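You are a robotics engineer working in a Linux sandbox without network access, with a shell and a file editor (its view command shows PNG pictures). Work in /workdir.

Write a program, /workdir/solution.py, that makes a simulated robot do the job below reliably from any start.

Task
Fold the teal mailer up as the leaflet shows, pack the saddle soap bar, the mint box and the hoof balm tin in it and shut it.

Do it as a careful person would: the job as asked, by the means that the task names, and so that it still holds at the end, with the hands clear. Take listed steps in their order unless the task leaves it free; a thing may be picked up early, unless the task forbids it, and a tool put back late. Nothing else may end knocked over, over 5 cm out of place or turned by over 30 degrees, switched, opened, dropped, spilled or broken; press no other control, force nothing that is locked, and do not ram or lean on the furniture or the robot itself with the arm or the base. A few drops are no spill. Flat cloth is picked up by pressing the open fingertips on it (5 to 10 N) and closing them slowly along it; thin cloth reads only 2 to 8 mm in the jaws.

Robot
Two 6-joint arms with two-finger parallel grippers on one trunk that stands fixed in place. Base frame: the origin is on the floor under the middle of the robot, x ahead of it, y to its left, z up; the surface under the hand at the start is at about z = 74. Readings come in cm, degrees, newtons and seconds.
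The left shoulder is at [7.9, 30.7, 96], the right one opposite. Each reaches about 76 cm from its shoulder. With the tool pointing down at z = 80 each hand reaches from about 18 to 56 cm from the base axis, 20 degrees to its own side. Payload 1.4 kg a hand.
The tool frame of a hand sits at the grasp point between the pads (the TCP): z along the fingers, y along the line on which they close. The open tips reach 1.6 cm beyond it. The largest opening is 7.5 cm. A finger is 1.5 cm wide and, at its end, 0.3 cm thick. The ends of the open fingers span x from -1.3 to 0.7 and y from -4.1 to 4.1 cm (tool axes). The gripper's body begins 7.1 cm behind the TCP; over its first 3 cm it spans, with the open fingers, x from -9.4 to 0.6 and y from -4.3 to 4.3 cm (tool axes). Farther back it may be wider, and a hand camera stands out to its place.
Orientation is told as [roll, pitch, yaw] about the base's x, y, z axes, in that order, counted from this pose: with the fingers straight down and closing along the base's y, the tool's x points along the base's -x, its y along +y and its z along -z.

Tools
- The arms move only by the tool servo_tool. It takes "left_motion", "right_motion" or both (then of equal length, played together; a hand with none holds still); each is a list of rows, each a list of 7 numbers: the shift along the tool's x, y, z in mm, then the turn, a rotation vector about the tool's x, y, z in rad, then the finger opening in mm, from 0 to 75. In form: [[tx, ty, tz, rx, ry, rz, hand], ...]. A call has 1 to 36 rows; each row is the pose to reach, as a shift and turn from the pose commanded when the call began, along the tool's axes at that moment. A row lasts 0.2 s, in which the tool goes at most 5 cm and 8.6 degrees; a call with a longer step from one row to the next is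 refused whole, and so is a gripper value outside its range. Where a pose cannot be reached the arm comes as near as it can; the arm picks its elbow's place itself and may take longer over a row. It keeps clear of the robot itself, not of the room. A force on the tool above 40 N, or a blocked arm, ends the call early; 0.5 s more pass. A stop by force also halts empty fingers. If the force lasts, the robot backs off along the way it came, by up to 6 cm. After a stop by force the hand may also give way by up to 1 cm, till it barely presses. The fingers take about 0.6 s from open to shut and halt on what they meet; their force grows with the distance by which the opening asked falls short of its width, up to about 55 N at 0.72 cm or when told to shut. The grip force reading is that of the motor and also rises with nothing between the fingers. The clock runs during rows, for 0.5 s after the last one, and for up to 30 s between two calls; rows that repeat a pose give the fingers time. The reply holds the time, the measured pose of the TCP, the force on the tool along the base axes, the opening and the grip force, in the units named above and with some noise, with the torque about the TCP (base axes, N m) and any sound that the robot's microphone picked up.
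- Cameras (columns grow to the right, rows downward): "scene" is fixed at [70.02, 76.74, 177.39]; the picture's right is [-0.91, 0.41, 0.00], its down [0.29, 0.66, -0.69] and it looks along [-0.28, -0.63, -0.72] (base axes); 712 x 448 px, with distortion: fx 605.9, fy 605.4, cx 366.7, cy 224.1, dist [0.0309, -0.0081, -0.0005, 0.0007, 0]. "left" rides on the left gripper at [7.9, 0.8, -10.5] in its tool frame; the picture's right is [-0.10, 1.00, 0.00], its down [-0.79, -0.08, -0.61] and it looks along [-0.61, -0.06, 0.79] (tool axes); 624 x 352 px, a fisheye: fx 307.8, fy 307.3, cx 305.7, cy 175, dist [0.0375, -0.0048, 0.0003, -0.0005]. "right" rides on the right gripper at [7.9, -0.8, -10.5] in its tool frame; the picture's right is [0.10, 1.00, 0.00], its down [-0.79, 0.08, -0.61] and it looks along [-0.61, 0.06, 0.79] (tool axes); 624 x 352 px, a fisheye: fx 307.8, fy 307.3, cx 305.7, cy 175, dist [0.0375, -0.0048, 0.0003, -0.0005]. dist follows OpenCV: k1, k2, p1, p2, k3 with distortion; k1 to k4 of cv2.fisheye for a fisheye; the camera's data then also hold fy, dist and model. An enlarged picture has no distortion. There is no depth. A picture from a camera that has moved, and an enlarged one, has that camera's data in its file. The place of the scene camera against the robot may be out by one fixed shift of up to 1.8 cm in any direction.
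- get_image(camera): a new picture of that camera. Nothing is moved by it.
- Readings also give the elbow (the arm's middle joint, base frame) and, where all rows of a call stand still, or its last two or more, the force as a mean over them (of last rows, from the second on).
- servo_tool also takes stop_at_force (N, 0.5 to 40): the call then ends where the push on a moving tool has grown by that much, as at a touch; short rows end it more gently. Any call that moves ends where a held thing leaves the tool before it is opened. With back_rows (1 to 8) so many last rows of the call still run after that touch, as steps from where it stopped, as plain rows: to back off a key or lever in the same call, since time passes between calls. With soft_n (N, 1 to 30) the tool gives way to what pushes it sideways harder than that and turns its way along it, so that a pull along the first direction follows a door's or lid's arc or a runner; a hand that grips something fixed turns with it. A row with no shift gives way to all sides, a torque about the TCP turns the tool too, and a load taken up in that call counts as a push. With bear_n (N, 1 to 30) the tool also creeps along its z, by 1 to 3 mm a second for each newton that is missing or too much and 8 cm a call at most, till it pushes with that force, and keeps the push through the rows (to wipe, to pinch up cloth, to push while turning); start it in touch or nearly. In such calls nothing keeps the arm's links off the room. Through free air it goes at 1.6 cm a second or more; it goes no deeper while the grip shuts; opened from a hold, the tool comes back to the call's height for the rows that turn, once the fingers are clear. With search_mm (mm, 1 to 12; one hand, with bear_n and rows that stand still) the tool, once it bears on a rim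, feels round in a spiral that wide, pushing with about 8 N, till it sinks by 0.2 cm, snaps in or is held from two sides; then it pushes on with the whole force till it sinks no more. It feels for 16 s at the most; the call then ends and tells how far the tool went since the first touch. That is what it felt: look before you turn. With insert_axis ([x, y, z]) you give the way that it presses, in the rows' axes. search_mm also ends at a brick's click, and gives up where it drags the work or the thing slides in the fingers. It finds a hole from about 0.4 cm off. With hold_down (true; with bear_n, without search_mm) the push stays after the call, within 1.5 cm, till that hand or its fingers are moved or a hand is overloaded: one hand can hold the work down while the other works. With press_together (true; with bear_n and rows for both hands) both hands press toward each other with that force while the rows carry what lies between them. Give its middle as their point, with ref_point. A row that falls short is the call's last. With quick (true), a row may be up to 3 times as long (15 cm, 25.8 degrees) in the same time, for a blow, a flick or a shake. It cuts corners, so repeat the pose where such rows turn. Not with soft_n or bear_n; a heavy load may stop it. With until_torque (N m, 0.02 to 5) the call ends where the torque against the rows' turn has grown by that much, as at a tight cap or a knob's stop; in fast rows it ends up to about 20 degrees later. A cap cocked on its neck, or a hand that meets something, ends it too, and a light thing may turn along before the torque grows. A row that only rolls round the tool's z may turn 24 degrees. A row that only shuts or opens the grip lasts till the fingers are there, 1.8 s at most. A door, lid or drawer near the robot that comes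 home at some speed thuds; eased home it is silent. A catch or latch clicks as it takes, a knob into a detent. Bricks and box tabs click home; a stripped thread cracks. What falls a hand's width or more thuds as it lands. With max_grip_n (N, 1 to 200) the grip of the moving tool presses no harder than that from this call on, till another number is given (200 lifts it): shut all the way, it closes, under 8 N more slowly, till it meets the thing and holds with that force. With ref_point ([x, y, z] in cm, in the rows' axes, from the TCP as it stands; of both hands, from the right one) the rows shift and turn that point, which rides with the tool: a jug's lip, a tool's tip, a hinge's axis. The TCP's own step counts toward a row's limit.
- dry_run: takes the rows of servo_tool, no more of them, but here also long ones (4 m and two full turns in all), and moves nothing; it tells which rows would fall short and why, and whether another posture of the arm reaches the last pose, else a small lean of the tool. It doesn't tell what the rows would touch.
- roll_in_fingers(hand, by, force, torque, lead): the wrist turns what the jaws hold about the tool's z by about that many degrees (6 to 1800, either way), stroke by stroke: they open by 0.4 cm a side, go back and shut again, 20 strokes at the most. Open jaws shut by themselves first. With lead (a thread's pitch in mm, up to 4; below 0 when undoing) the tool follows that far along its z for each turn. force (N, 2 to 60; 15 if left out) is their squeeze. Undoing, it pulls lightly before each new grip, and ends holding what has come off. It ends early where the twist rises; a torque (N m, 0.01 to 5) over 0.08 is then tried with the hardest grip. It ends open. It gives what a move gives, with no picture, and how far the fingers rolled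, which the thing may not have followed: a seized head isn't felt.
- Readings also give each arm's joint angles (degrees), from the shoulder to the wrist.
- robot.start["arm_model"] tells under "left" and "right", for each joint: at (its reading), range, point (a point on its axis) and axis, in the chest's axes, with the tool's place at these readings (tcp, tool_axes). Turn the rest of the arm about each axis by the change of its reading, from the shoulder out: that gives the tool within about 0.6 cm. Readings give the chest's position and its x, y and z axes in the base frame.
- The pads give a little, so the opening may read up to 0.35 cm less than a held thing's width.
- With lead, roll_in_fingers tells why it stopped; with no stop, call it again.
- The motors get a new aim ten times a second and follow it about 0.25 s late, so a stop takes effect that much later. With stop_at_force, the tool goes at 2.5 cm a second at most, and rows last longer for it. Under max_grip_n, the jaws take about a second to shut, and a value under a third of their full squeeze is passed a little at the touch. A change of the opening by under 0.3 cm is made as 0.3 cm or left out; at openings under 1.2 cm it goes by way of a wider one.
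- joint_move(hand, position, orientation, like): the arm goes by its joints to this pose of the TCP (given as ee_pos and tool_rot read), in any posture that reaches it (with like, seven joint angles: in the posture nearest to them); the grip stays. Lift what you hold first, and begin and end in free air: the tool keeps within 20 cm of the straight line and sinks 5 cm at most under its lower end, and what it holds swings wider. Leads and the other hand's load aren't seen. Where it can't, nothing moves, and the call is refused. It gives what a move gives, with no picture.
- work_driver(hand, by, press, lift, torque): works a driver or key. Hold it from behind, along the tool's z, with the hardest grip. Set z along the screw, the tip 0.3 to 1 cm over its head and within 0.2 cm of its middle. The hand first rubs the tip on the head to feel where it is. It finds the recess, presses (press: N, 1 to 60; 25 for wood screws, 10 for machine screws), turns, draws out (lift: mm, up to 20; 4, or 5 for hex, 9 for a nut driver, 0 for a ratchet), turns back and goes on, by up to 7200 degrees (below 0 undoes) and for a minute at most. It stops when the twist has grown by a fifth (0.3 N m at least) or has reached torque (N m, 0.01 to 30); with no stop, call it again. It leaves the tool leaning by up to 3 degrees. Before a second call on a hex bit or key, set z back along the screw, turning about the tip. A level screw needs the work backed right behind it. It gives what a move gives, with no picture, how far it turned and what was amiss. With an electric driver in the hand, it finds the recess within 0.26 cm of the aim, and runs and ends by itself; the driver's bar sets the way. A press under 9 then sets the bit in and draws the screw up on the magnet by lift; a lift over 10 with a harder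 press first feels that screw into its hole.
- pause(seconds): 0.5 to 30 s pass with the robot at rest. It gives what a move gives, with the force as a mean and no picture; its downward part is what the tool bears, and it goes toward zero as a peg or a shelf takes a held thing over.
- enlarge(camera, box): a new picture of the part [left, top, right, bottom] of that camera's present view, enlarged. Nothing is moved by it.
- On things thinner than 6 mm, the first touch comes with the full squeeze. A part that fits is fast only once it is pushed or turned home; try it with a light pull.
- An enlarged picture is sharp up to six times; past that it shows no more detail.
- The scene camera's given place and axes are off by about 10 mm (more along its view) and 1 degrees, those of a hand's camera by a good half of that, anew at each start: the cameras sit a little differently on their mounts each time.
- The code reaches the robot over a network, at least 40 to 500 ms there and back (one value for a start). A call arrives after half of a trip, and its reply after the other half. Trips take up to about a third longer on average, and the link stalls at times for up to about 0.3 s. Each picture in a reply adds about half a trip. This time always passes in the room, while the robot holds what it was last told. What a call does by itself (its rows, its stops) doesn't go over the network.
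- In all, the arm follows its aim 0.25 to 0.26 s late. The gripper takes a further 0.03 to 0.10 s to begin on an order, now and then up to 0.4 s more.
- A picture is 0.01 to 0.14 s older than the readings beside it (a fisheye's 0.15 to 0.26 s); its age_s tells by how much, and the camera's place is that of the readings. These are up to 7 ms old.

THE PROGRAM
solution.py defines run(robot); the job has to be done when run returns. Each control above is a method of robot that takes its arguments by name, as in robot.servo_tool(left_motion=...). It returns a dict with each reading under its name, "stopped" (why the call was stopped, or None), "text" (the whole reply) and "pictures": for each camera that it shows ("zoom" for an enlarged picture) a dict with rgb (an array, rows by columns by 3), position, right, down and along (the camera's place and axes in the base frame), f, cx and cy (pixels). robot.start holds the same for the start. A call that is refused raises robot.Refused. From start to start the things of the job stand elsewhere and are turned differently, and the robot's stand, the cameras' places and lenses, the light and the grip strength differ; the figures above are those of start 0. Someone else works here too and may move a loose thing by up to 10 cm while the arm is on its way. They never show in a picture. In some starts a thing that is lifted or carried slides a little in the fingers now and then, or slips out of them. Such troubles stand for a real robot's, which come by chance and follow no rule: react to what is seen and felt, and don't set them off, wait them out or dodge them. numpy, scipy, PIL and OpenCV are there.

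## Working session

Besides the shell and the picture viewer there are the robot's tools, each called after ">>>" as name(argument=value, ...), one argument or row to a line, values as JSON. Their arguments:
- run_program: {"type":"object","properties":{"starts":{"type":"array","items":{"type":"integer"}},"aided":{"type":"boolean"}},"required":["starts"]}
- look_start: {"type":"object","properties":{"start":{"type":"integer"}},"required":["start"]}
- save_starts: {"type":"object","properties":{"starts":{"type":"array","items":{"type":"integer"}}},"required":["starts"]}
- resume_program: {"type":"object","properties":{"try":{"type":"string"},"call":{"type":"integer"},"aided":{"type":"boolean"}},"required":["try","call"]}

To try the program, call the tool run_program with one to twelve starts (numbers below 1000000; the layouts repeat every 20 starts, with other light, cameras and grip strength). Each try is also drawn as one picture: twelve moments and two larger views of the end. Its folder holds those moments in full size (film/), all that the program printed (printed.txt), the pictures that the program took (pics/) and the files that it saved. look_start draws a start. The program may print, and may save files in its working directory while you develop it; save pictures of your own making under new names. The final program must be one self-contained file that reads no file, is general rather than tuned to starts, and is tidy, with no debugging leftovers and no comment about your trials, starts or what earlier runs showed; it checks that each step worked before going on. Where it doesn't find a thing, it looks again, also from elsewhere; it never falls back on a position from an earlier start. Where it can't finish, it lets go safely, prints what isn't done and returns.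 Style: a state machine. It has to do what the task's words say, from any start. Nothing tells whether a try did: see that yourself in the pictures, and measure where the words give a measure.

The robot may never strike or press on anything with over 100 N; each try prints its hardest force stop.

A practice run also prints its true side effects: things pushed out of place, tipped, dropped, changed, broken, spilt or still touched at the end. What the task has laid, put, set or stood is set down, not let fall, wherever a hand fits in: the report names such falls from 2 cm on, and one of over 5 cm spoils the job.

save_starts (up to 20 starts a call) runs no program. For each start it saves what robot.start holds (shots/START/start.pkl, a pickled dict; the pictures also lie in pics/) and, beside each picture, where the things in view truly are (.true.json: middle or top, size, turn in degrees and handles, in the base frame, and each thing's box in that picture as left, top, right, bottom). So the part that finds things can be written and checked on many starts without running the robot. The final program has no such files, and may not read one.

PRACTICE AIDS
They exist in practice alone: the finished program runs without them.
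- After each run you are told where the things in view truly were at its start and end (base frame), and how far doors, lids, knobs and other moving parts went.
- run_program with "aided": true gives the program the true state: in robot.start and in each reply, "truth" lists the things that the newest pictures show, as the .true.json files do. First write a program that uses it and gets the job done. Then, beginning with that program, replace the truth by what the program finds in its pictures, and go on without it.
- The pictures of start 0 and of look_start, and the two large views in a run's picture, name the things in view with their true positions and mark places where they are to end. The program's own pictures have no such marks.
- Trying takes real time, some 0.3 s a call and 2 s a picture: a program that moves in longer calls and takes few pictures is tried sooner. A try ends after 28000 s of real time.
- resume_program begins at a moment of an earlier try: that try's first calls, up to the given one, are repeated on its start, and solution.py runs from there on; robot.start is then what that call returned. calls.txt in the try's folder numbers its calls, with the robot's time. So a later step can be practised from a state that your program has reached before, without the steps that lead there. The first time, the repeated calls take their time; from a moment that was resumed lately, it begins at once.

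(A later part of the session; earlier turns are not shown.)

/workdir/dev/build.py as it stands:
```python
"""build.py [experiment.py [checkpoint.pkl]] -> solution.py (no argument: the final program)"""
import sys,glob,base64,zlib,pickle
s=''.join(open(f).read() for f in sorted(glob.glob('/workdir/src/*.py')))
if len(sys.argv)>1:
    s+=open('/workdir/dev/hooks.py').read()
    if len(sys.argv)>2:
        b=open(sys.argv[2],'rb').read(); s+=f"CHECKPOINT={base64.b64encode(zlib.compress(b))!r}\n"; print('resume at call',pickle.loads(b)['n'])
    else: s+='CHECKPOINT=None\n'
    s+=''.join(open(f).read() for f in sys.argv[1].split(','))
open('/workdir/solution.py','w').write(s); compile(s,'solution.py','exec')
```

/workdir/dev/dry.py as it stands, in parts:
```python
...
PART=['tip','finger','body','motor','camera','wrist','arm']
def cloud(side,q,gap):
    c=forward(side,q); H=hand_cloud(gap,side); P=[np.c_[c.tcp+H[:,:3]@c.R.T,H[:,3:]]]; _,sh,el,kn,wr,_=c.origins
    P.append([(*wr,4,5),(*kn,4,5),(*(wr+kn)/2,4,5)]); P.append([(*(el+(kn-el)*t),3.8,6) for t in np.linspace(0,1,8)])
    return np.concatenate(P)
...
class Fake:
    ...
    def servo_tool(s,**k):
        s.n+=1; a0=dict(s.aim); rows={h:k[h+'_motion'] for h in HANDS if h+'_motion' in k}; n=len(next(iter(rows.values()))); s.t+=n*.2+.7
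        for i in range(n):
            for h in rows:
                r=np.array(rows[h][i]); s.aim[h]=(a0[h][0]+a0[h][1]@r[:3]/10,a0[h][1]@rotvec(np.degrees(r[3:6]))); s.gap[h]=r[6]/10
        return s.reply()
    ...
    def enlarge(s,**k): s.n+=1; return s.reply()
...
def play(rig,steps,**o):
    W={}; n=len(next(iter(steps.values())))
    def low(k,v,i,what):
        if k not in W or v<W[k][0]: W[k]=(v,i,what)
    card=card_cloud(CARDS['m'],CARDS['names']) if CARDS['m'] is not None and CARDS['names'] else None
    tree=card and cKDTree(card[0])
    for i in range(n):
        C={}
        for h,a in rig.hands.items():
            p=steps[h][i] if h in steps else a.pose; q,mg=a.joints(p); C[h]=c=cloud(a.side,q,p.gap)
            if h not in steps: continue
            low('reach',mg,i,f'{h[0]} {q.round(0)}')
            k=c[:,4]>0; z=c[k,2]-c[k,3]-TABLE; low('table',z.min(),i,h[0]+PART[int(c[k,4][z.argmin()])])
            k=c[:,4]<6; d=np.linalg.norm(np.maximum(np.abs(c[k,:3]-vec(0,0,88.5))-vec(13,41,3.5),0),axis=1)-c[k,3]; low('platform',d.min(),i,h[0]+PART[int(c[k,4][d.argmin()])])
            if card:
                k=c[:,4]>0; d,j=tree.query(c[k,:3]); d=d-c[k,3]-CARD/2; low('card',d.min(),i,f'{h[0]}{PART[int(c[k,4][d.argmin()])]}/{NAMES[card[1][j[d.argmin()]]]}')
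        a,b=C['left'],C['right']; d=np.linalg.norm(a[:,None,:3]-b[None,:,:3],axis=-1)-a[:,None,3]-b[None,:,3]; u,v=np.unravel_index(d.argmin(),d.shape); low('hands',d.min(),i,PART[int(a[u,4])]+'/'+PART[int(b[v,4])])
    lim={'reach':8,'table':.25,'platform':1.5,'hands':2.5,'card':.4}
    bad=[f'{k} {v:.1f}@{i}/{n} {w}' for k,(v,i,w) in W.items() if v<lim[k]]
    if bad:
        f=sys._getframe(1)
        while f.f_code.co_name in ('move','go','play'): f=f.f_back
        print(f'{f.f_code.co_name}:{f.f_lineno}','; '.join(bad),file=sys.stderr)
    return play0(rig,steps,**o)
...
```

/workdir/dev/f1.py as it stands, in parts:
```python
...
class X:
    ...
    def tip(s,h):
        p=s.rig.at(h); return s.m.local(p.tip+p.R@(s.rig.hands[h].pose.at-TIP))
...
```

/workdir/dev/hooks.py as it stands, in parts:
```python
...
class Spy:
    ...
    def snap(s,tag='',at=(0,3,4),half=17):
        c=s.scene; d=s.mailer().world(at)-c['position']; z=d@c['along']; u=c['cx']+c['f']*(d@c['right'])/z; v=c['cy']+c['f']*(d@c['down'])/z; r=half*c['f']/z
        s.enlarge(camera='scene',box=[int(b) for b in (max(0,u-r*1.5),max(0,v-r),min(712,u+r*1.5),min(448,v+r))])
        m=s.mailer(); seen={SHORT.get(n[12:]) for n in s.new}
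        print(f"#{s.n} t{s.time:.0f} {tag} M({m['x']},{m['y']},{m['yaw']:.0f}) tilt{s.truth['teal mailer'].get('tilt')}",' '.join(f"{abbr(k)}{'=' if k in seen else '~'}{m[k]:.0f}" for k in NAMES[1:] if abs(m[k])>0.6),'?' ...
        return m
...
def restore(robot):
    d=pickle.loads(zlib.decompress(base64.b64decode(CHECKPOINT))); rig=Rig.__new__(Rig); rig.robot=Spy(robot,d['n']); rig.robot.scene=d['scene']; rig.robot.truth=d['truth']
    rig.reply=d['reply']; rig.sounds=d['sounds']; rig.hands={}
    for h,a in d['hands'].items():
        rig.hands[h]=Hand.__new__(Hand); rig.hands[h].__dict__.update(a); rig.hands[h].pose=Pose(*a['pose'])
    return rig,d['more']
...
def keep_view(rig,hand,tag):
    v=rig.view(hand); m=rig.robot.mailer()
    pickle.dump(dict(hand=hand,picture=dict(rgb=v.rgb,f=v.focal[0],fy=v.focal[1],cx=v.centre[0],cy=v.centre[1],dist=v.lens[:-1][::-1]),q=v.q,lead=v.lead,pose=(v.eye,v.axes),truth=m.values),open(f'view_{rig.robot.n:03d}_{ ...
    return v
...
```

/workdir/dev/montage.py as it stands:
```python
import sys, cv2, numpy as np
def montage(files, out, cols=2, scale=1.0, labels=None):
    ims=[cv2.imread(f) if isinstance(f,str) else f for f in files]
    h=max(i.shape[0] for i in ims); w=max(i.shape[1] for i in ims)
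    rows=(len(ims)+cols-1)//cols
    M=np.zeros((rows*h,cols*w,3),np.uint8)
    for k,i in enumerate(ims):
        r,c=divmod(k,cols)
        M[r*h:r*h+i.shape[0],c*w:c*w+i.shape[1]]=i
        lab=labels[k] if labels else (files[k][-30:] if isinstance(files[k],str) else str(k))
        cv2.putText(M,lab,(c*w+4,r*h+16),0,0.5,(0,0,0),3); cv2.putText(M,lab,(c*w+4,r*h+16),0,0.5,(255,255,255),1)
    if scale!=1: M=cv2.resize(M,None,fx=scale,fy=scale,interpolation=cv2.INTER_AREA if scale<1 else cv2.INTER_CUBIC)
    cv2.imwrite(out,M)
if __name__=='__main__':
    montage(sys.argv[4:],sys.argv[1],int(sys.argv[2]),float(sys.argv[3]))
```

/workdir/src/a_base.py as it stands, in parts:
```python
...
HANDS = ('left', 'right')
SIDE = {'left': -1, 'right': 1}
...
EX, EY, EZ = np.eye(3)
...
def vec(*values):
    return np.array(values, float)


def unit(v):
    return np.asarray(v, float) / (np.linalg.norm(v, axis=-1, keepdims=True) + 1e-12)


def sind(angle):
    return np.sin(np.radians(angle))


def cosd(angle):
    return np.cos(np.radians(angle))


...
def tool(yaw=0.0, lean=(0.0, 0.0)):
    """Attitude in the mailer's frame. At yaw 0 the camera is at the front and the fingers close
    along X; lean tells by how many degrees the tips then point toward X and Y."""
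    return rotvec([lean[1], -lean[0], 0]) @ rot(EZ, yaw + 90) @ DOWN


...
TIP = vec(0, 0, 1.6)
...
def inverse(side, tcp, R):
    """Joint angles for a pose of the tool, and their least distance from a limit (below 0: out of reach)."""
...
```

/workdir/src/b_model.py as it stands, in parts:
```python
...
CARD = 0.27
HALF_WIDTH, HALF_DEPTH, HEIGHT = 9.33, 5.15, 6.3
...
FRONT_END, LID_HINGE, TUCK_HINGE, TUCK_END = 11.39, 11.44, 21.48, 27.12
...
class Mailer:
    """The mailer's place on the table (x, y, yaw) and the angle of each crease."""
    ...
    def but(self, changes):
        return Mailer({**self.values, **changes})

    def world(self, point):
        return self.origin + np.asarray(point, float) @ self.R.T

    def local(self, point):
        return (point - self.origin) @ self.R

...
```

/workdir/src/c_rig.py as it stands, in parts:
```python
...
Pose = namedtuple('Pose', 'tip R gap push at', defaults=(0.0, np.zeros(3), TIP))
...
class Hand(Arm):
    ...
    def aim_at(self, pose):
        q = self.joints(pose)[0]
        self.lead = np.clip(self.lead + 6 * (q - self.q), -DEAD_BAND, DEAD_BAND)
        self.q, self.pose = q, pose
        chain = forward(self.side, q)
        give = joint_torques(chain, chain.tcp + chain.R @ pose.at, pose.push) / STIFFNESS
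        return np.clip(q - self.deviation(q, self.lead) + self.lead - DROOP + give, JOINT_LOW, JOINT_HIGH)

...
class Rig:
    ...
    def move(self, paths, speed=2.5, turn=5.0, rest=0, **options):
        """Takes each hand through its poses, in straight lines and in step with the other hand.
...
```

```bash
cd /workdir; cat > src/d_moves.py <<'E'


# ---------------------------------------------------------------- strokes

NO_PUSH = np.zeros(3)
OUTER_PAD, INNER_PAD = vec(0, -3.75, 1.6), vec(0, 3.75, 1.6)
STRADDLE = tool(90, (-30, 0))
CREASE = 0.9        # N cm per radian and cm of crease


def spring_back(angle):
    """By how much a crease that is bent to this angle opens again."""
    return 6.5 + 0.41 * angle


def crease_push(length, lever, angle, rest=0.0):
    return CREASE * length * np.radians(np.clip(angle - rest, 0, spring_back(angle))) / lever


def swing(out, up, angle):
    """A flap's direction and its normal, once it is turned by angle from out toward up."""
    return cosd(angle) * out + sind(angle) * up, cosd(angle) * up - sind(angle) * out


def steps(first, last, step):
    return np.linspace(first, last, 1 + int(np.ceil(abs(last - first) / step)))


class Moves:
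    """The strokes that fold the card. Their poses are told in the mailer's frame as for the right hand,
    by the place of the tool's point that does the work, and are mirrored for the left hand."""

    def __init__(self, rig, mailer):
        self.rig, self.mailer = rig, mailer

    def placed(self, hand, pose, mailer=None):
        mailer, side = mailer or self.mailer, SIDE[hand]
        mirror, at = vec(side, 1, 1), pose.at * vec(1, side, 1)
        R = mailer.R @ (mirror[:, None] * pose.R * vec(1, side, 1))
        return Pose(mailer.world(mirror * pose.tip) - R @ (at - TIP), R, pose.gap, mailer.R @ (mirror * pose.push), at)

    def go(self, hand, *poses, **options):
        self.rig.move({hand: [self.placed(hand, pose) for pose in poses]}, **options)

    def where(self, hand):
        pose = self.rig.at(hand)
        return self.mailer.local(pose.tip + pose.R @ (self.rig.hands[hand].pose.at - TIP)) * vec(SIDE[hand], 1, 1)

    def hold(self, hand, x, y, force=20, above=5):
        """Presses both fingertips on card that lies flat."""
        def pose(z, push=0):
            return Pose(vec(x, y, z), STRADDLE, 6, -push * EZ)

        self.go(hand, pose(above))
        self.go(hand, pose(1.2), pose(0.4), pose(0.4, force), speed=1.2, rest=1)

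    def let_go(self, hand, rise=5):
        pose = self.rig.hands[hand].pose._replace(push=NO_PUSH)
        self.rig.move({hand: [pose, pose._replace(tip=pose.tip + rise * EZ)]})

    def drag(self, spot, R, gap, goal):
        """Slides the mailer to goal under both hands' fingertips."""
        def poses(z, push=0, mailer=None):
            return {hand: self.placed(hand, Pose(vec(*spot, z), R, gap, -push * EZ), mailer) for hand in HANDS}

        def run(*stages, **options):
            self.rig.move({hand: [stage[hand] for stage in stages] for hand in HANDS}, **options)

        run(poses(5), rest=1)
        run(poses(1.2), poses(CARD), poses(CARD, 5), speed=1, rest=1)
        start, end = poses(CARD, 5), poses(CARD, 5, goal)
        pull = {hand: 2.5 * unit(end[hand].tip - start[hand].tip) for hand in HANDS}
        run(*({hand: stage[hand]._replace(push=stage[hand].push + pull[hand]) for hand in HANDS}
              for stage in (start, end)), poses(CARD, 3, goal), speed=0.7, turn=2, rest=2)
        self.mailer = goal
        run(poses(CARD), poses(5), speed=1.5)

    def scoop(self, hand, hinge, out, length, R, gap, at, peak):
        """Presses a fingertip against a flat flap's cut edge and carries that edge up along its arc."""
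        def pose(place, push=NO_PUSH):
            return Pose(place, R, gap, push, at)

        edge = hinge + length * out
        landing = edge + 0.8 * out
        self.go(hand, pose(landing + 4 * EZ))
        self.go(hand, pose(landing + EZ), pose(landing + 0.2 * EZ), pose(landing + 0.2 * EZ, -3 * EZ),
                speed=0.6, rest=2)
        floor = self.where(hand)[2] * EZ
        self.go(hand, pose(edge + floor, -2 * out - 3 * EZ), pose(edge + floor, -8 * out - 3 * EZ), speed=0.3, rest=2)
        arc = []
        for angle in steps(0, peak, 4):
            along, normal = swing(out, EZ, angle)
            arc.append(pose(hinge + floor + length * along, -6 * along + min(angle / 20, 1) * normal))
        self.go(hand, *arc, speed=0.4, rest=2)
        self.go(hand, pose(arc[-1].tip), pose(landing + 0.7 * out + arc[-1].tip[2] * EZ), speed=1)

    def scoop_front_wall(self, hand):
        self.scoop(hand, vec(-3, -HALF_DEPTH, 0), -EY, FRONT_END - HALF_DEPTH, tool(90, (0, 8)), 0,
                   vec(0, -0.3, 1.6), 44)

    def bend_front_wall(self, hand):
        """Takes the raised edge on the finger's side, then bends the wall over with the tip."""
        hinge, rest = vec(-3, -HALF_DEPTH, CARD / 2), self.mailer['front']

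        def pose(angle, load=1.0):
            along, normal = swing(-EY, EZ, angle)
            if angle < 80:
                place, push = hinge + (FRONT_END - HALF_DEPTH) * along - vec(0, 0.65, 2), 3 * EY
            else:
                place, push = hinge + 4.3 * along - 0.5 * normal, 1.2 * crease_push(18, 4.3, angle, rest) * normal
            return Pose(np.maximum(place, vec(-99, -99, 0.3)), tool(90, (0, 8)), 0, load * push)

        first = pose(rest, 0)
        self.go(hand, first._replace(tip=first.tip + vec(0, -1.2, 3)), first._replace(tip=first.tip - 1.2 * EY),
                speed=1.2, rest=1)
        self.go(hand, first, *map(pose, steps(rest, 90, 6)), speed=0.7)
        self.go(hand, *map(pose, steps(90, 146, 7)), pose(146, 1.6), speed=0.7, rest=3)
        last = pose(62, 0)
        self.go(hand, *(pose(angle, 0) for angle in steps(146, 62, 12)), last._replace(tip=last.tip + 6 * EZ),
                speed=1.2)
E
cat > dev/f2.py <<'E'
def standby(): return Pose(vec(25,-6,18),tool(),0.)
class X(Moves):
    """experiment context: the mailer is followed by truth plus the calibration's offset"""
    def __init__(s,robot):
        rig,more=restore(robot); super().__init__(rig,Mailer(more['m'])); s.spy=rig.robot; t=s.spy.mailer(); s.trace=None
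        s.off=more.get('off') or {k:s.mailer[k]-t[k] for k in ('x','y','yaw')}
    def look(s,tag='',assume=None,**kw):
        t=s.spy.snap(tag,**kw)
        if globals().get('DRY'): s.mailer=s.mailer.but(assume or {}); CARDS['m']=s.mailer
        else: s.mailer=t.but({k:t[k]+s.off[k] for k in s.off})
    def go(s,hand,*poses,**o):
        super().go(hand,*poses,**o)
        if s.trace is not None and (np.abs(poses[-1].push).max()>0 or s.trace.get('all')):
            s.spy.snap(f'{hand[0]}{s.where(hand).round(1)} e{(s.where(hand)-poses[-1].tip).round(1)} g{s.rig.at(hand).gap:.1f}',**{k:v for k,v in s.trace.items() if k!='all'})
    def save(s,name): save(name,s.rig,m=s.mailer.values,off=s.off)
def tipzoom(x,h,half=30):
    a=x.rig.hands[h]; p=a.seat[1].T@(a.pose.at-a.seat[0]); off=np.hypot(*p[:2]); u,v=vec(306,175)+308*p[:2]/off*np.arctan2(off,p[2])
    x.spy.enlarge(camera=h,box=[int(u-half*1.5),int(v-half),int(u+half*1.5),int(v+half)])
E
cat > dev/g5.py <<'E'
@logged
def run(robot):
    x=X(robot); x.let_go('left'); x.go('right',Pose(vec(22,-3,12),STRADDLE,6)); x.look(assume={'back':78})
    x.drag((18.8,0),STRADDLE,6,x.mailer.but({'x':40.5,'y':0,'yaw':-90})); x.look('dragged')
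    x.hold('left',18.8,0); x.go('right',Pose(vec(14,-11,10),tool(70,(-10,10)),0),Pose(vec(2,-12.5,6),tool(90,(0,8)),0)); x.look('held'); x.save('square'); x.trace=dict(at=(0,-5,2),half=13)
    x.scoop_front_wall('right'); x.look('scooped',{'front':19},at=(0,-5,2),half=13)
    x.bend_front_wall('right'); x.look('bent',{'front':78})
    x.go('right',Pose(vec(14,-8,14),tool(0,(-25,10)),7.5),rest=5); keep_view(x.rig,'right','walls'); x.look(); x.save('walls')
E
sed -i 's/; X.tip=lambda.*; G\[.keep_view.\]/; G["Moves"].where=lambda s,h:s.mailer.local(s.rig.hands[h].pose.tip+s.rig.hands[h].pose.R@(s.rig.hands[h].pose.at-TIP))*vec(SIDE[h],1,1); G["keep_view"]/' dev/dry.py
python3 dev/build.py dev/f2.py,dev/g5.py runs/024_start7/ck_back.pkl; python3 dev/dry.py; python3 -c "
exec(open('src/a_base.py').read()); print(tool(90).round(2), tool(0).round(2))"
```

```text
resume at call 93
time 58
ok
[[ 1. -0.  0.]
 [-0. -1.  0.]
 [ 0.  0. -1.]] [[-0. -1.  0.]
 [-1.  0.  0.]
 [ 0.  0. -1.]]
```

>>> resume_program(
  try="024_start7",
  call=93,
  aided=true,
)

```text
start 7: the program ran to its end; ended at 254 s after 31 calls; force stops 0; side effects: prize box left inner is still touched; picture: runs/025_start7/film.png
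truly, at the start (base frame, cm): teal mailer middle [38.3, -1.0, 74.1], turned -90.0 degrees; saddle soap bar middle [64.7, 21.2, 74.9], turned -48.0 degrees; teal mailer inside top [38.7, -1.0, 74.3], turned -90.0 degrees; mint box middle [52.5, 30.1, 74.8], turned 78.0 degrees; hoof balm tin middle [36.5, -51.7, 74.9], turned 162.0 degrees; teal mailer right front ear middle [30.0, -12.2, 74.1], turned to -0.0 degrees (shut 90.0, open 0.0); teal mailer right outer wall middle [38.2, -13.5, 74.1], turned to -0.0 degrees (shut 90.0, open 0.0); teal mailer right wall top middle [38.2, -17.0, 74.1], turned to -0.0 degrees (shut 90.0, open 0.0); teal mailer left front ear middle [30.2, 10.3, 74.1], turned to -0.0 degrees (shut 90.0, open 0.0); teal mailer front wall middle [30.0, -1.0, 74.1], turned to 0.0 degrees (shut 90.0, open 0.0); teal mailer right inner wall middle [38.2, -20.4, 74.1], turned to -0.0 degrees (shut 90.0, open 0.0); teal mailer left outer wall middle [38.3, 11.5, 74.1], turned to -0.0 degrees (shut 90.0, open 0.0); teal mailer left wall top middle [38.3, 15.0, 74.1], turned to -0.0 degrees (shut 90.0, open 0.0); teal mailer left inner wall middle [38.4, 18.4, 74.1], turned to -0.0 degrees (shut 90.0, open 0.0); teal mailer right back ear middle [46.4, -12.3, 74.1], turned to 0.0 degrees (shut 90.0, open 0.0); teal mailer left back ear middle [46.5, 10.2, 74.1], turned to 0.0 degrees (shut 90.0, open 0.0)
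truly, at the end (base frame, cm): teal mailer middle [40.2, -0.8, 74.2], turned -91.0 degrees; saddle soap bar middle [64.7, 21.2, 74.9], turned -48.0 degrees; teal mailer inside top [40.6, -0.8, 74.3], turned -91.0 degrees; mint box middle [52.5, 30.1, 74.8], turned 78.0 degrees; hoof balm tin middle [36.5, -51.7, 74.9], turned 162.0 degrees; teal mailer left inner wall middle [40.5, 18.5, 74.1], turned to 0.3 degrees (shut 90.0, open 0.0); teal mailer left wall top middle [40.4, 15.1, 74.1], turned to -0.1 degrees (shut 90.0, open 0.0); teal mailer left outer wall middle [40.4, 11.7, 74.2], turned to -0.2 degrees (shut 90.0, open 0.0); teal mailer left back ear middle [46.1, 10.3, 77.1], turned to -1.5 degrees (shut 90.0, open 0.0); teal mailer left front ear middle [32.2, 10.5, 74.2], turned to 1.0 degrees (shut 90.0, open 0.0); teal mailer left lid wing middle [47.6, 9.6, 85.3], turned to 0.0 degrees (shut 90.0, open 0.0); teal mailer right front ear middle [31.9, -12.0, 74.2], turned to 0.2 degrees (shut 90.0, open 0.0); teal mailer right lid wing middle [46.7, -11.4, 85.3], turned to 15.4 degrees (shut 90.0, open 0.0); teal mailer right wall top middle [40.0, -16.8, 74.2], turned to -0.1 degrees (shut 90.0, open 0.0); teal mailer right outer wall middle [40.1, -13.3, 74.2], turned to 0.2 degrees (shut 90.0, open 0.0); teal mailer right inner wall middle [40.0, -20.2, 74.2], turned to 0.0 degrees (shut 90.0, open 0.0)
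truly, parts that move: teal mailer right front ear turns from 90 (shut) to 0 (open) degrees: -0 at the start, -0 to 0.2 on the way, 0.2 at the end; teal mailer right outer wall turns from 90 (shut) to 0 (open) degrees: -0 at the start, -0 to 0.2 on the way, 0.2 at the end; teal mailer right wall top turns from 90 (shut) to 0 (open) degrees: -0 at the start, -0.1 to 0.1 on the way, -0.1 at the end; teal mailer left front ear turns from 90 (shut) to 0 (open) degrees: -0 at the start, -0 to 1 on the way, 1 at the end; teal mailer front wall turns from 90 (shut) to 0 (open) degrees: 0 at the start, 0 to 0.8 on the way, 0.7 at the end; teal mailer right inner wall turns from 90 (shut) to 0 (open) degrees: -0 at the start, -0 to 0.1 on the way, 0 at the end; teal mailer left outer wall turns from 90 (shut) to 0 (open) degrees: -0 at the start, -0.2 to 0.7 on the way, -0.2 at the end; teal mailer left wall top turns from 90 (shut) to 0 (open) degrees: -0 at the start, -0.3 to 0.8 on the way, -0.1 at the end
```

```bash
cd /workdir; cat > dev/last.sh <<'E'
#!/bin/bash
# last.sh [cols scale]: the newest run's log and a montage of its zooms
d=$(ls -d /workdir/runs/* | tail -1); echo $d; cat $d/log.txt
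n=$(grep -c '^#' $d/log.txt); python3 /workdir/dev/montage.py /workdir/view/a.png ${1:-3} ${2:-0.62} $(ls $d/pics/*_zoom.png | tail -${3:-$n})
E
chmod +x dev/last.sh; dev/last.sh 4 0.5
```

```text
/workdir/runs/025_start7
#96 t196  M(36.7,-1.1,-98) tilt0 back~143 lid~1 tuck~-1 lfe=1 lbe=-2 rbe=-2 rw=15 ? front,back,lid,tuck
#101 t207 dragged M(39.1,-0.7,-93) tilt0 back~143 lid~1 tuck~-1 lfe=1 lbe=-2 rbe=-2 rw=15 ? front,back,lid,tuck
#105 t215 held M(39.1,-0.7,-93) tilt0 back=79 lid~1 tuck~-1 lfe=1 lbe=-2 rbe~-2 rw~15 ? lid,tuck
saved square call 105
#108 t220 r[ -3.1 -12.3   0.3] e[-0.1 -0.1  0.1] g0.0 M(39.1,-0.7,-93) tilt0 back=79 lid=1 tuck~-1 lfe=1 lbe=-2 rbe~-2 rw~15 ? tuck
#110 t222 r[ -2.8 -10.5   0.3] e[0.2 0.8 0. ] g0.0 M(40.1,-0.8,-91) tilt0 back=79 lid=1 tuck~-1 lfe=1 lbe=-2 rbe~-2 rw~15 ? tuck
#112 t229 r[-3.2 -7.3  4.3] e[-0.2  2.3 -0.4] g0.0 M(40.2,-0.8,-91) tilt0 front=1 back=79 lid=1 tuck~-1 lfe=1 lbe=-2 rbe~-2 rw~15 ? tuck
#114 t231 scooped M(40.2,-0.8,-91) tilt0 front=1 back=79 lid=1 tuck~-1 lfe=1 lbe=-2 rbe~-2 rw~15 ? tuck
#117 t239 r[-3.6 -3.6  5.3] e[-0.6  2.   0.9] g0.0 M(40.2,-0.8,-91) tilt0 front=1 back=79 lid=1 tuck~-1 lfe=1 lbe=-2 rbe~-2 rw~15 ? tuck
#119 t243 r[-3.2 -0.   1.8] e[-0.2  1.9 -1.2] g0.0 M(40.2,-0.8,-91) tilt0 front=1 back=79 lid=1 tuck~-1 lfe=1 lbe=-2 rbe=-2 rw~15 ? tuck
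#121 t247 bent M(40.2,-0.8,-91) tilt0 front=1 back=79 lid=1 tuck=-1 lfe=1 lbe=-2 rbe~-2 rw~15 ? 
#124 t253  M(40.2,-0.8,-91) tilt0 front~1 back~79 lid~1 tuck~-1 lfe=1 lbe=-2 rbe~-2 rw=15 ? front,back,lid,tuck
saved walls call 124
```

View /workdir/view/a.png

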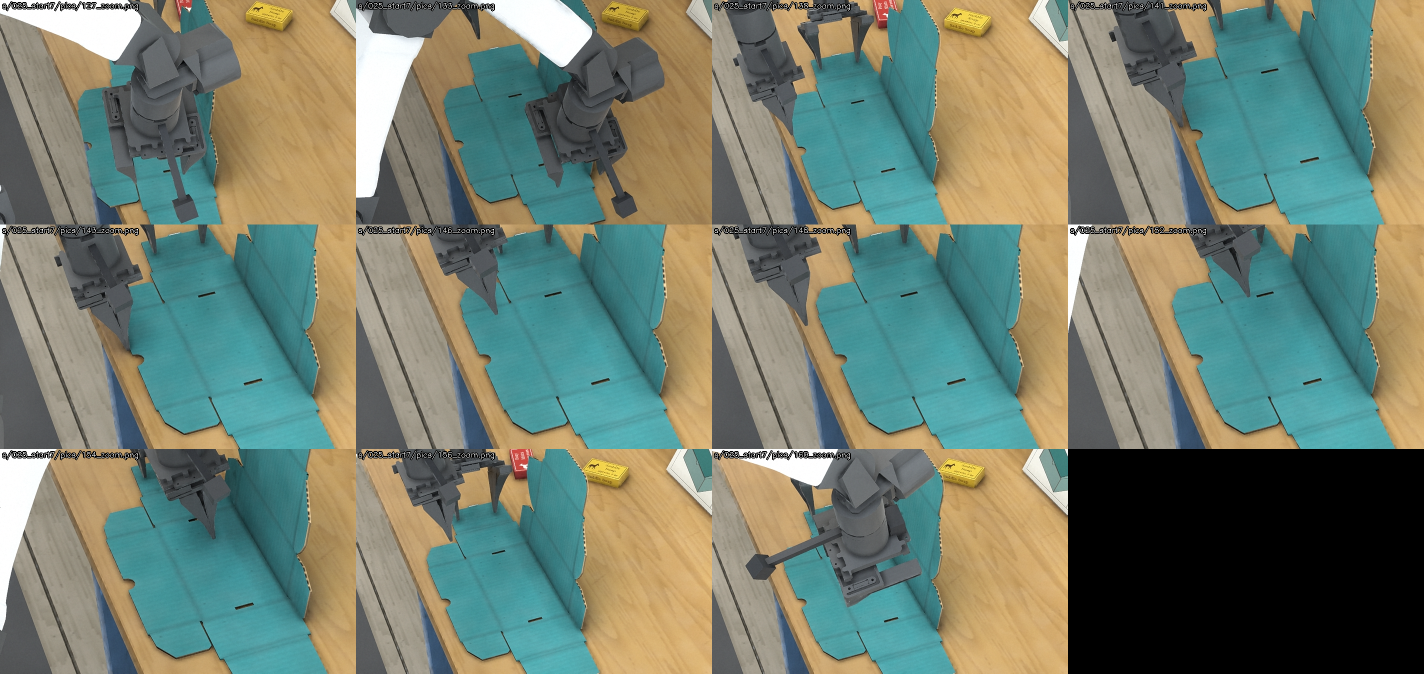

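```bash
cd /workdir
python3 - <<'E'
p='src/d_moves.py'; s=open(p).read()
s=s.replace("vec(-3, -HALF_DEPTH, 0), -EY","vec(4, -HALF_DEPTH, 0), -EY").replace("vec(-3, -HALF_DEPTH, CARD / 2)","vec(3, -HALF_DEPTH, CARD / 2)")
open(p,'w').write(s)
p='dev/f2.py'; s=open(p).read()
s=s.replace("""**{k:v for k,v in s.trace.items() if k!='all'})""","""**{k:v for k,v in s.trace.items() if k not in('all','tip')})
            if s.trace.get('tip'): tipzoom(s,hand,s.trace['tip']); print('#tip')""")
s=s.replace("p=a.seat[1].T@(a.pose.at-a.seat[0])","p=a.seat[1].T@(a.pose.at-a.seat[0])")
open(p,'w').write(s)
E
cat > dev/g6.py <<'E'
@logged
def run(robot):
    x=X(robot); x.let_go('left',4); x.go('right',Pose(vec(14,-12,10),tool(70,(-10,10)),0)); x.hold('left',4,.5,above=4)
    x.go('right',Pose(vec(5,-12.5,6),tool(90,(0,8)),0)); x.look('held',{'front':0,'back':78}); x.save('held'); x.trace=dict(at=(0,-5,2),half=13,tip=40)
    x.scoop_front_wall('right'); x.look('scooped',{'front':19},at=(0,-5,2),half=13); x.trace['tip']=0
    if x.mailer['front']<10: return
    x.let_go('left',4); x.hold('left',18.8,0,above=4)
    x.bend_front_wall('right'); x.look('bent',{'front':78})
    x.go('right',Pose(vec(14,-8,14),tool(0,(-25,10)),7.5),rest=5); keep_view(x.rig,'right','walls'); x.look(); x.save('walls')
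E
python3 dev/build.py dev/f2.py,dev/g6.py runs/025_start7/ck_walls.pkl; python3 dev/dry.py
```

```text
resume at call 124
time 55
okscoop:654 hands 2.4@23/26 finger/body
scoop:655 hands 2.4@0/7 finger/body
```

>>> resume_program(
  try="025_start7",
  call=124,
  aided=true,
)

```text
start 7: the program ran to its end; ended at 280 s after 18 calls; force stops 0; side effects: prize box is still touched; picture: runs/026_start7/film.png
truly, at the start (base frame, cm): teal mailer middle [38.3, -1.0, 74.1], turned -90.0 degrees; saddle soap bar middle [64.7, 21.2, 74.9], turned -48.0 degrees; teal mailer inside top [38.7, -1.0, 74.3], turned -90.0 degrees; mint box middle [52.5, 30.1, 74.8], turned 78.0 degrees; hoof balm tin middle [36.5, -51.7, 74.9], turned 162.0 degrees; teal mailer right front ear middle [30.0, -12.2, 74.1], turned to -0.0 degrees (shut 90.0, open 0.0); teal mailer right outer wall middle [38.2, -13.5, 74.1], turned to -0.0 degrees (shut 90.0, open 0.0); teal mailer right wall top middle [38.2, -17.0, 74.1], turned to -0.0 degrees (shut 90.0, open 0.0); teal mailer left front ear middle [30.2, 10.3, 74.1], turned to -0.0 degrees (shut 90.0, open 0.0); teal mailer front wall middle [30.0, -1.0, 74.1], turned to 0.0 degrees (shut 90.0, open 0.0); teal mailer right inner wall middle [38.2, -20.4, 74.1], turned to -0.0 degrees (shut 90.0, open 0.0); teal mailer left outer wall middle [38.3, 11.5, 74.1], turned to -0.0 degrees (shut 90.0, open 0.0); teal mailer left wall top middle [38.3, 15.0, 74.1], turned to -0.0 degrees (shut 90.0, open 0.0); teal mailer left inner wall middle [38.4, 18.4, 74.1], turned to -0.0 degrees (shut 90.0, open 0.0); teal mailer right back ear middle [46.4, -12.3, 74.1], turned to 0.0 degrees (shut 90.0, open 0.0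); teal mailer left back ear middle [46.5, 10.2, 74.1], turned to 0.0 degrees (shut 90.0, open 0.0)
truly, at the end (base frame, cm): teal mailer middle [40.3, -0.9, 74.1], turned -91.0 degrees; saddle soap bar middle [64.7, 21.2, 74.9], turned -48.0 degrees; teal mailer inside top [40.7, -0.9, 74.3], turned -91.0 degrees; mint box middle [52.5, 30.1, 74.8], turned 78.0 degrees; hoof balm tin middle [36.5, -51.7, 74.9], turned 162.0 degrees; teal mailer left outer wall middle [40.4, 11.6, 74.2], turned to 0.0 degrees (shut 90.0, open 0.0); teal mailer back wall middle [46.1, -0.9, 77.2], turned to 76.5 degrees (shut 90.0, open 0.0); teal mailer left back ear middle [46.3, 10.3, 77.1], turned to -1.5 degrees (shut 90.0, open 0.0); teal mailer front wall middle [32.0, -0.8, 74.2], turned to 1.1 degrees (shut 90.0, open 0.0); teal mailer right front ear middle [32.0, -12.0, 74.2], turned to 0.1 degrees (shut 90.0, open 0.0); teal mailer left front ear middle [32.2, 10.5, 74.2], turned to 1.0 degrees (shut 90.0, open 0.0); teal mailer left wall top middle [40.5, 15.1, 74.2], turned to -0.1 degrees (shut 90.0, open 0.0); teal mailer left lid wing middle [48.1, 9.6, 85.1], turned to 0.0 degrees (shut 90.0, open 0.0); teal mailer lid middle [48.0, -1.0, 85.2], turned to 0.8 degrees (shut 90.0, open 0.0); teal mailer left inner wall middle [40.5, 18.5, 74.2], turned to 0.2 degrees (shut 90.0, open 0.0); teal mailer right outer wall middle [40.1, -13.4, 74.2], turned to 0.2 degrees (shut 90.0, open 0.0)
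truly, parts that move: teal mailer right front ear turns from 90 (shut) to 0 (open) degrees: -0 at the start, -0 to 0.2 on the way, 0.1 at the end; teal mailer right outer wall turns from 90 (shut) to 0 (open) degrees: -0 at the start, -0 to 0.2 on the way, 0.2 at the end; teal mailer right wall top turns from 90 (shut) to 0 (open) degrees: -0 at the start, -0.1 to 0.1 on the way, -0.1 at the end; teal mailer left front ear turns from 90 (shut) to 0 (open) degrees: -0 at the start, -0 to 1 on the way, 1 at the end; teal mailer front wall turns from 90 (shut) to 0 (open) degrees: 0 at the start, 0 to 1.1 on the way, 1.1 at the end; teal mailer right inner wall turns from 90 (shut) to 0 (open) degrees: -0 at the start, -0 to 0.1 on the way, 0 at the end; teal mailer left outer wall turns from 90 (shut) to 0 (open) degrees: -0 at the start, -0.2 to -0 on the way, 0 at the end; teal mailer left wall top turns from 90 (shut) to 0 (open) degrees: -0 at the start, -0.3 to -0 on the way, -0.1 at the end
```

```bash
cd /workdir; dev/last.sh 4 0.5
```

```text
/workdir/runs/026_start7
#130 t268 held M(40.2,-0.9,-91) tilt0 front=1 back=76 lid=1 tuck~-1 lfe=1 lbe=-2 rbe~-2 rw~15 ? tuck
saved held call 130
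#133 t272 r[  4.  -12.3   0.1] e[-0.  -0.1 -0.1] g0.0 M(40.2,-0.9,-91) tilt0 front=1 back=76 lid=1 tuck~-1 lfe=1 lbe=-2 rbe~-2 rw~15 ? tuck
#tip
   ! 135 None ['right hand out of reach, approached as far as the arm can: row 5 (row 5: the arm would meet the other arm; short by 1.1 cm and 2.0 degrees)']
#136 t275 r[  3.9 -11.2   0.2] e[-0.1  0.2  0. ] g0.0 M(40.2,-0.9,-91) tilt0 front=1 back=76 lid=1 tuck~-1 lfe=1 lbe=-2 rbe~-2 rw~15 ? tuck
#tip
   ! 138 None ['right hand out of reach, approached as far as the arm can: row 3 (row 3: the arm would meet the other arm; short by 1.1 cm and 1.0 degrees)']
#139 t277 r[  4.  -11.2   0.1] e[ 0.  -1.6 -4.4] g0.0 M(40.2,-0.9,-91) tilt0 front=1 back=76 lid=1 tuck~-1 lfe=1 lbe=-2 rbe~-2 rw~15 ? tuck
#tip
#142 t280 scooped M(40.3,-0.9,-91) tilt0 front=1 back=76 lid=1 tuck~-1 lfe=1 lbe=-2 rbe~-2 rw~15 ? tuck
```

View /workdir/view/a.png

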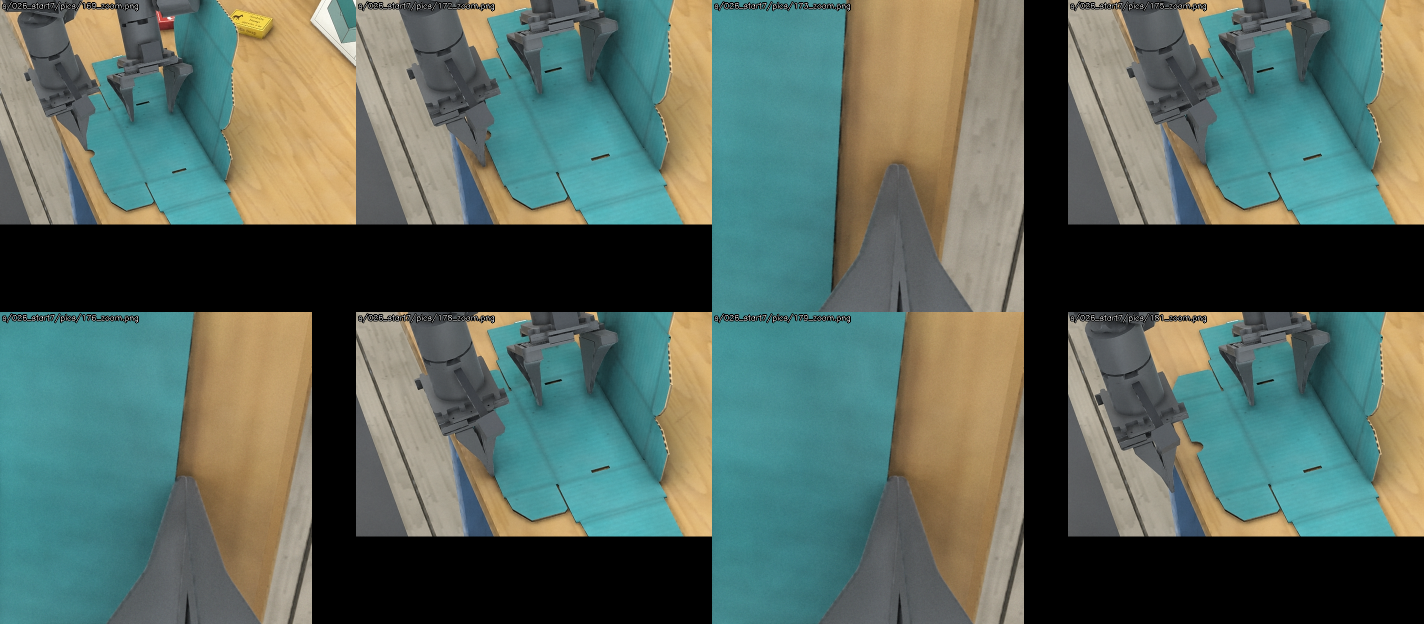

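```bash
cd /workdir
python3 - <<'E'
p='dev/dry.py'; s=open(p).read()
s=s.replace("    for i in range(n):\n        C={}\n","    import copy; twin={h:copy.copy(a) for h,a in rig.hands.items()}\n    for i in range(n):\n        C={}; A={h:cloud(a.side,a.aim_at(steps[h][i]) if h in steps else inverse(a.side,*a.aim)[0],a.pose.gap) for h,a in twin.items()}\n")
s=s.replace("""        a,b=C['left'],C['right']; d=np.linalg.norm(a[:,None,:3]-b[None,:,:3],axis=-1)-a[:,None,3]-b[None,:,3]; u,v=np.unravel_index(d.argmin(),d.shape); low('hands',d.min(),i,PART[int(a[u,4])]+'/'+PART[int(b[v,4])])""",
"""        for key,a,b in (('hands',C['left'],C['right']),('aims',A['left'],A['right']),('aims',C['left'],A['right']),('aims',A['left'],C['right'])):
            d=np.linalg.norm(a[:,None,:3]-b[None,:,:3],axis=-1)-a[:,None,3]-b[None,:,3]; u,v=np.unravel_index(d.argmin(),d.shape); low(key,d.min(),i,PART[int(a[u,4])]+'/'+PART[int(b[v,4])])""")
s=s.replace("'hands':2.5","'hands':2.5,'aims':float(os.environ.get('AIMS',4))")
open(p,'w').write(s)
E
AIMS=6 python3 dev/dry.py; grep -n "" runs/026_start7/calls.txt | tail -12 | cut -c1-200
```

```text
time 55
ok
131:131 269.3 s servo_tool
132:132 272.2 s servo_tool
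133:133 272.5 s enlarge
134:134 272.9 s enlarge
135:135 274.8 s servo_tool
136:136 275.0 s enlarge
137:137 275.4 s enlarge
138:138 277.0 s servo_tool
139:139 277.2 s enlarge
140:140 277.6 s enlarge
141:141 279.9 s servo_tool
142:142 280.2 s enlargerun:763 aims 4.8@3/5 body/body
scoop:645 aims 4.0@0/1 wrist/body
scoop:646 aims 1.7@5/11 body/body
scoop:649 aims 0.5@1/8 body/body
scoop:654 hands 2.4@23/26 finger/body; aims 0.6@1/26 body/finger
scoop:655 hands 2.4@0/7 finger/body; aims 1.2@0/7 body/body
let_go:619 aims 4.8@3/10 body/body
hold:614 aims 4.7@1/6 finger/body
```

```bash
cd /workdir; sed -i "s/os.environ.get('AIMS',4)/os.environ.get('AIMS',2.5)/" dev/dry.py
python3 - <<'E'
p='src/d_moves.py'; s=open(p).read()
s=s.replace('''    def scoop(self, hand, hinge, out, length, R, gap, at, peak):
        """Presses a fingertip against a flat flap's cut edge and carries that edge up along its arc."""
        def pose(place, push=NO_PUSH):
            return Pose(place, R, gap, push, at)
''','''    def scoop(self, hand, hinge, out, length, R, peak, gap=5.0):
        """Presses a pad against a flat flap's cut edge and carries that edge up along its arc."""
        def pose(place, push=NO_PUSH):
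            return Pose(place, R, gap, push, TIP + np.sign(out @ R[:, 1]) * gap / 2 * EY)
''')
s=s.replace('''        self.scoop(hand, vec(4, -HALF_DEPTH, 0), -EY, FRONT_END - HALF_DEPTH, tool(90, (0, 8)), 0,
                   vec(0, -0.3, 1.6), 44)''','''        self.scoop(hand, vec(6, -HALF_DEPTH, 0), -EY, FRONT_END - HALF_DEPTH, tool(90, (-18, 10)), 42)''')
s=s.replace("landing = edge + 0.8 * out","landing = edge + 0.7 * out")
open(p,'w').write(s)
E
cat > dev/g6.py <<'E'
@logged
def run(robot):
    x=X(robot); x.go('right',Pose(vec(8,-10.5,6),tool(90,(-18,10)),5)); x.let_go('left',2); x.hold('left',4.5,1,24,above=2.5)
    x.look('held',{'front':0,'back':78}); x.trace=dict(at=(0,-5,2),half=13,tip=40)
    x.scoop_front_wall('right'); x.look('scooped',{'front':19},at=(0,-5,2),half=13); x.trace['tip']=0
    if x.mailer['front']<10: return
    x.let_go('left',4); x.hold('left',18.8,0,above=4)
    x.bend_front_wall('right'); x.look('bent',{'front':78})
    x.go('right',Pose(vec(14,-8,14),tool(0,(-25,10)),7.5),rest=5); keep_view(x.rig,'right','walls'); x.look(); x.save('walls')
E
python3 dev/build.py dev/f2.py,dev/g6.py runs/026_start7/ck_held.pkl; AIMS=4 python3 dev/dry.py
```

```text
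resume at call 130
time 51
oklet_go:619 aims 3.4@8/9 finger/finger
scoop:645 aims 3.1@1/2 finger/finger
scoop:646 aims 3.1@3/11 finger/finger
scoop:649 hands 1.9@2/8 finger/finger; aims 1.3@5/8 finger/finger
scoop:654 hands 1.9@2/26 finger/finger; aims 1.2@1/26 finger/finger
scoop:655 aims 3.5@0/7 body/finger
let_go:619 aims 3.4@11/12 finger/finger
```

```bash
cd /workdir; sed -i 's/vec(6, -HALF_DEPTH, 0), -EY, FRONT_END - HALF_DEPTH, tool(90, (-18, 10)), 42)/vec(6.5, -HALF_DEPTH, 0), -EY, FRONT_END - HALF_DEPTH, tool(90, (-27, 12)), 42)/; s/peak, gap=5.0/peak, gap=4.0/' src/d_moves.py; sed -i 's/tool(90,(-18,10)),5)/tool(90,(-27,12)),4)/; s/vec(8,-10.5,6)/vec(9,-11,6)/' dev/g6.py; python3 dev/build.py dev/f2.py,dev/g6.py runs/026_start7/ck_held.pkl; AIMS=4 python3 dev/dry.py
```

```text
resume at call 130
time 52
okscoop:649 aims 3.9@5/8 finger/finger
scoop:654 aims 3.7@1/26 finger/finger
```

>>> resume_program(
  try="026_start7",
  call=130,
  aided=true,
)

```text
start 7: the program ran to its end; ended at 295 s after 17 calls; force stops 0; side effects: prize box is still touched; prize box flap is still touched; picture: runs/027_start7/film.png
truly, at the start (base frame, cm): teal mailer middle [38.3, -1.0, 74.1], turned -90.0 degrees; saddle soap bar middle [64.7, 21.2, 74.9], turned -48.0 degrees; teal mailer inside top [38.7, -1.0, 74.3], turned -90.0 degrees; mint box middle [52.5, 30.1, 74.8], turned 78.0 degrees; hoof balm tin middle [36.5, -51.7, 74.9], turned 162.0 degrees; teal mailer right front ear middle [30.0, -12.2, 74.1], turned to -0.0 degrees (shut 90.0, open 0.0); teal mailer right outer wall middle [38.2, -13.5, 74.1], turned to -0.0 degrees (shut 90.0, open 0.0); teal mailer right wall top middle [38.2, -17.0, 74.1], turned to -0.0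 degrees (shut 90.0, open 0.0); teal mailer left front ear middle [30.2, 10.3, 74.1], turned to -0.0 degrees (shut 90.0, open 0.0); teal mailer front wall middle [30.0, -1.0, 74.1], turned to 0.0 degrees (shut 90.0, open 0.0); teal mailer right inner wall middle [38.2, -20.4, 74.1], turned to -0.0 degrees (shut 90.0, open 0.0); teal mailer left outer wall middle [38.3, 11.5, 74.1], turned to -0.0 degrees (shut 90.0, open 0.0); teal mailer left wall top middle [38.3, 15.0, 74.1], turned to -0.0 degrees (shut 90.0, open 0.0); teal mailer left inner wall middle [38.4, 18.4, 74.1], turned to -0.0 degrees (shut 90.0, open 0.0); teal mailer right back ear middle [46.4, -12.3, 74.1], turned to 0.0 degrees (shut 90.0, open 0.0); teal mailer left back ear middle [46.5, 10.2, 74.1], turned to 0.0 degrees (shut 90.0, open 0.0)
truly, at the end (base frame, cm): teal mailer middle [40.4, -0.8, 74.1], turned -90.0 degrees; saddle soap bar middle [64.7, 21.2, 74.9], turned -48.0 degrees; teal mailer inside top [40.8, -0.9, 74.3], turned -90.0 degrees; mint box middle [52.5, 30.1, 74.8], turned 78.0 degrees; hoof balm tin middle [36.5, -51.7, 74.9], turned 162.0 degrees; teal mailer left outer wall middle [40.4, 11.7, 74.2], turned to 0.0 degrees (shut 90.0, open 0.0); teal mailer left back ear middle [46.4, 10.4, 77.0], turned to -1.5 degrees (shut 90.0, open 0.0); teal mailer back wall middle [46.4, -0.9, 77.2], turned to 74.3 degrees (shut 90.0, open 0.0); teal mailer right front ear middle [32.2, -12.1, 74.2], turned to 0.1 degrees (shut 90.0, open 0.0); teal mailer front wall middle [32.1, -0.8, 74.2], turned to 0.5 degrees (shut 90.0, open 0.0); teal mailer left wall top middle [40.4, 15.1, 74.2], turned to -0.1 degrees (shut 90.0, open 0.0); teal mailer left front ear middle [32.2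, 10.4, 74.2], turned to 1.0 degrees (shut 90.0, open 0.0); teal mailer left lid wing middle [48.5, 9.6, 85.0], turned to 0.0 degrees (shut 90.0, open 0.0); teal mailer lid middle [48.5, -0.9, 85.0], turned to 0.6 degrees (shut 90.0, open 0.0); teal mailer left inner wall middle [40.4, 18.5, 74.2], turned to 0.2 degrees (shut 90.0, open 0.0); teal mailer right outer wall middle [40.3, -13.3, 74.2], turned to 0.2 degrees (shut 90.0, open 0.0)
truly, parts that move: teal mailer right front ear turns from 90 (shut) to 0 (open) degrees: -0 at the start, -0 to 0.2 on the way, 0.1 at the end; teal mailer right outer wall turns from 90 (shut) to 0 (open) degrees: -0 at the start, -0 to 0.2 on the way, 0.2 at the end; teal mailer right wall top turns from 90 (shut) to 0 (open) degrees: -0 at the start, -0.1 to -0 on the way, -0.1 at the end; teal mailer left front ear turns from 90 (shut) to 0 (open) degrees: -0 at the start, -0 to 1 on the way, 1 at the end; teal mailer front wall turns from 90 (shut) to 0 (open) degrees: 0 at the start, 0 to 0.7 on the way, 0.5 at the end; teal mailer right inner wall turns from 90 (shut) to 0 (open) degrees: -0 at the start, -0 to -0 on the way, 0 at the end; teal mailer left outer wall turns from 90 (shut) to 0 (open) degrees: -0 at the start, -0.2 to -0 on the way, 0 at the end; teal mailer left wall top turns from 90 (shut) to 0 (open) degrees: -0 at the start, -0.1 to -0 on the way, -0.1 at the end
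```

```bash
cd /workdir; dev/last.sh 4 0.5
```

```text
/workdir/runs/027_start7
#135 t277 held M(40.2,-0.9,-91) tilt0 front=1 back=74 tuck~-1 lfe=1 lbe=-2 rbe~-2 rw~15 ? tuck
#138 t282 r[  6.8 -12.3   0.3] e[ 0.3 -0.2  0.1] g4.0 M(40.2,-0.9,-91) tilt0 front=1 back=74 tuck~-1 lfe=1 lbe=-2 rbe~-2 rw~15 ? tuck
#tip
#141 t285 r[  6.9 -10.8   0.4] e[0.4 0.6 0.1] g4.0 M(40.3,-0.8,-90) tilt0 back=74 tuck~-1 lfe=1 lbe=-2 rbe~-2 rw~15 ? tuck
#tip
#144 t292 r[ 6.4 -6.9  5.2] e[-0.1  2.8  0.7] g4.0 M(40.4,-0.8,-90) tilt0 back=74 tuck~-1 lfe=1 lbe=-2 rbe~-2 rw~15 ? tuck
#tip
#147 t295 scooped M(40.4,-0.8,-90) tilt0 back=74 tuck~-1 lfe=1 lbe=-2 rbe~-2 rw~15 ? tuck
```

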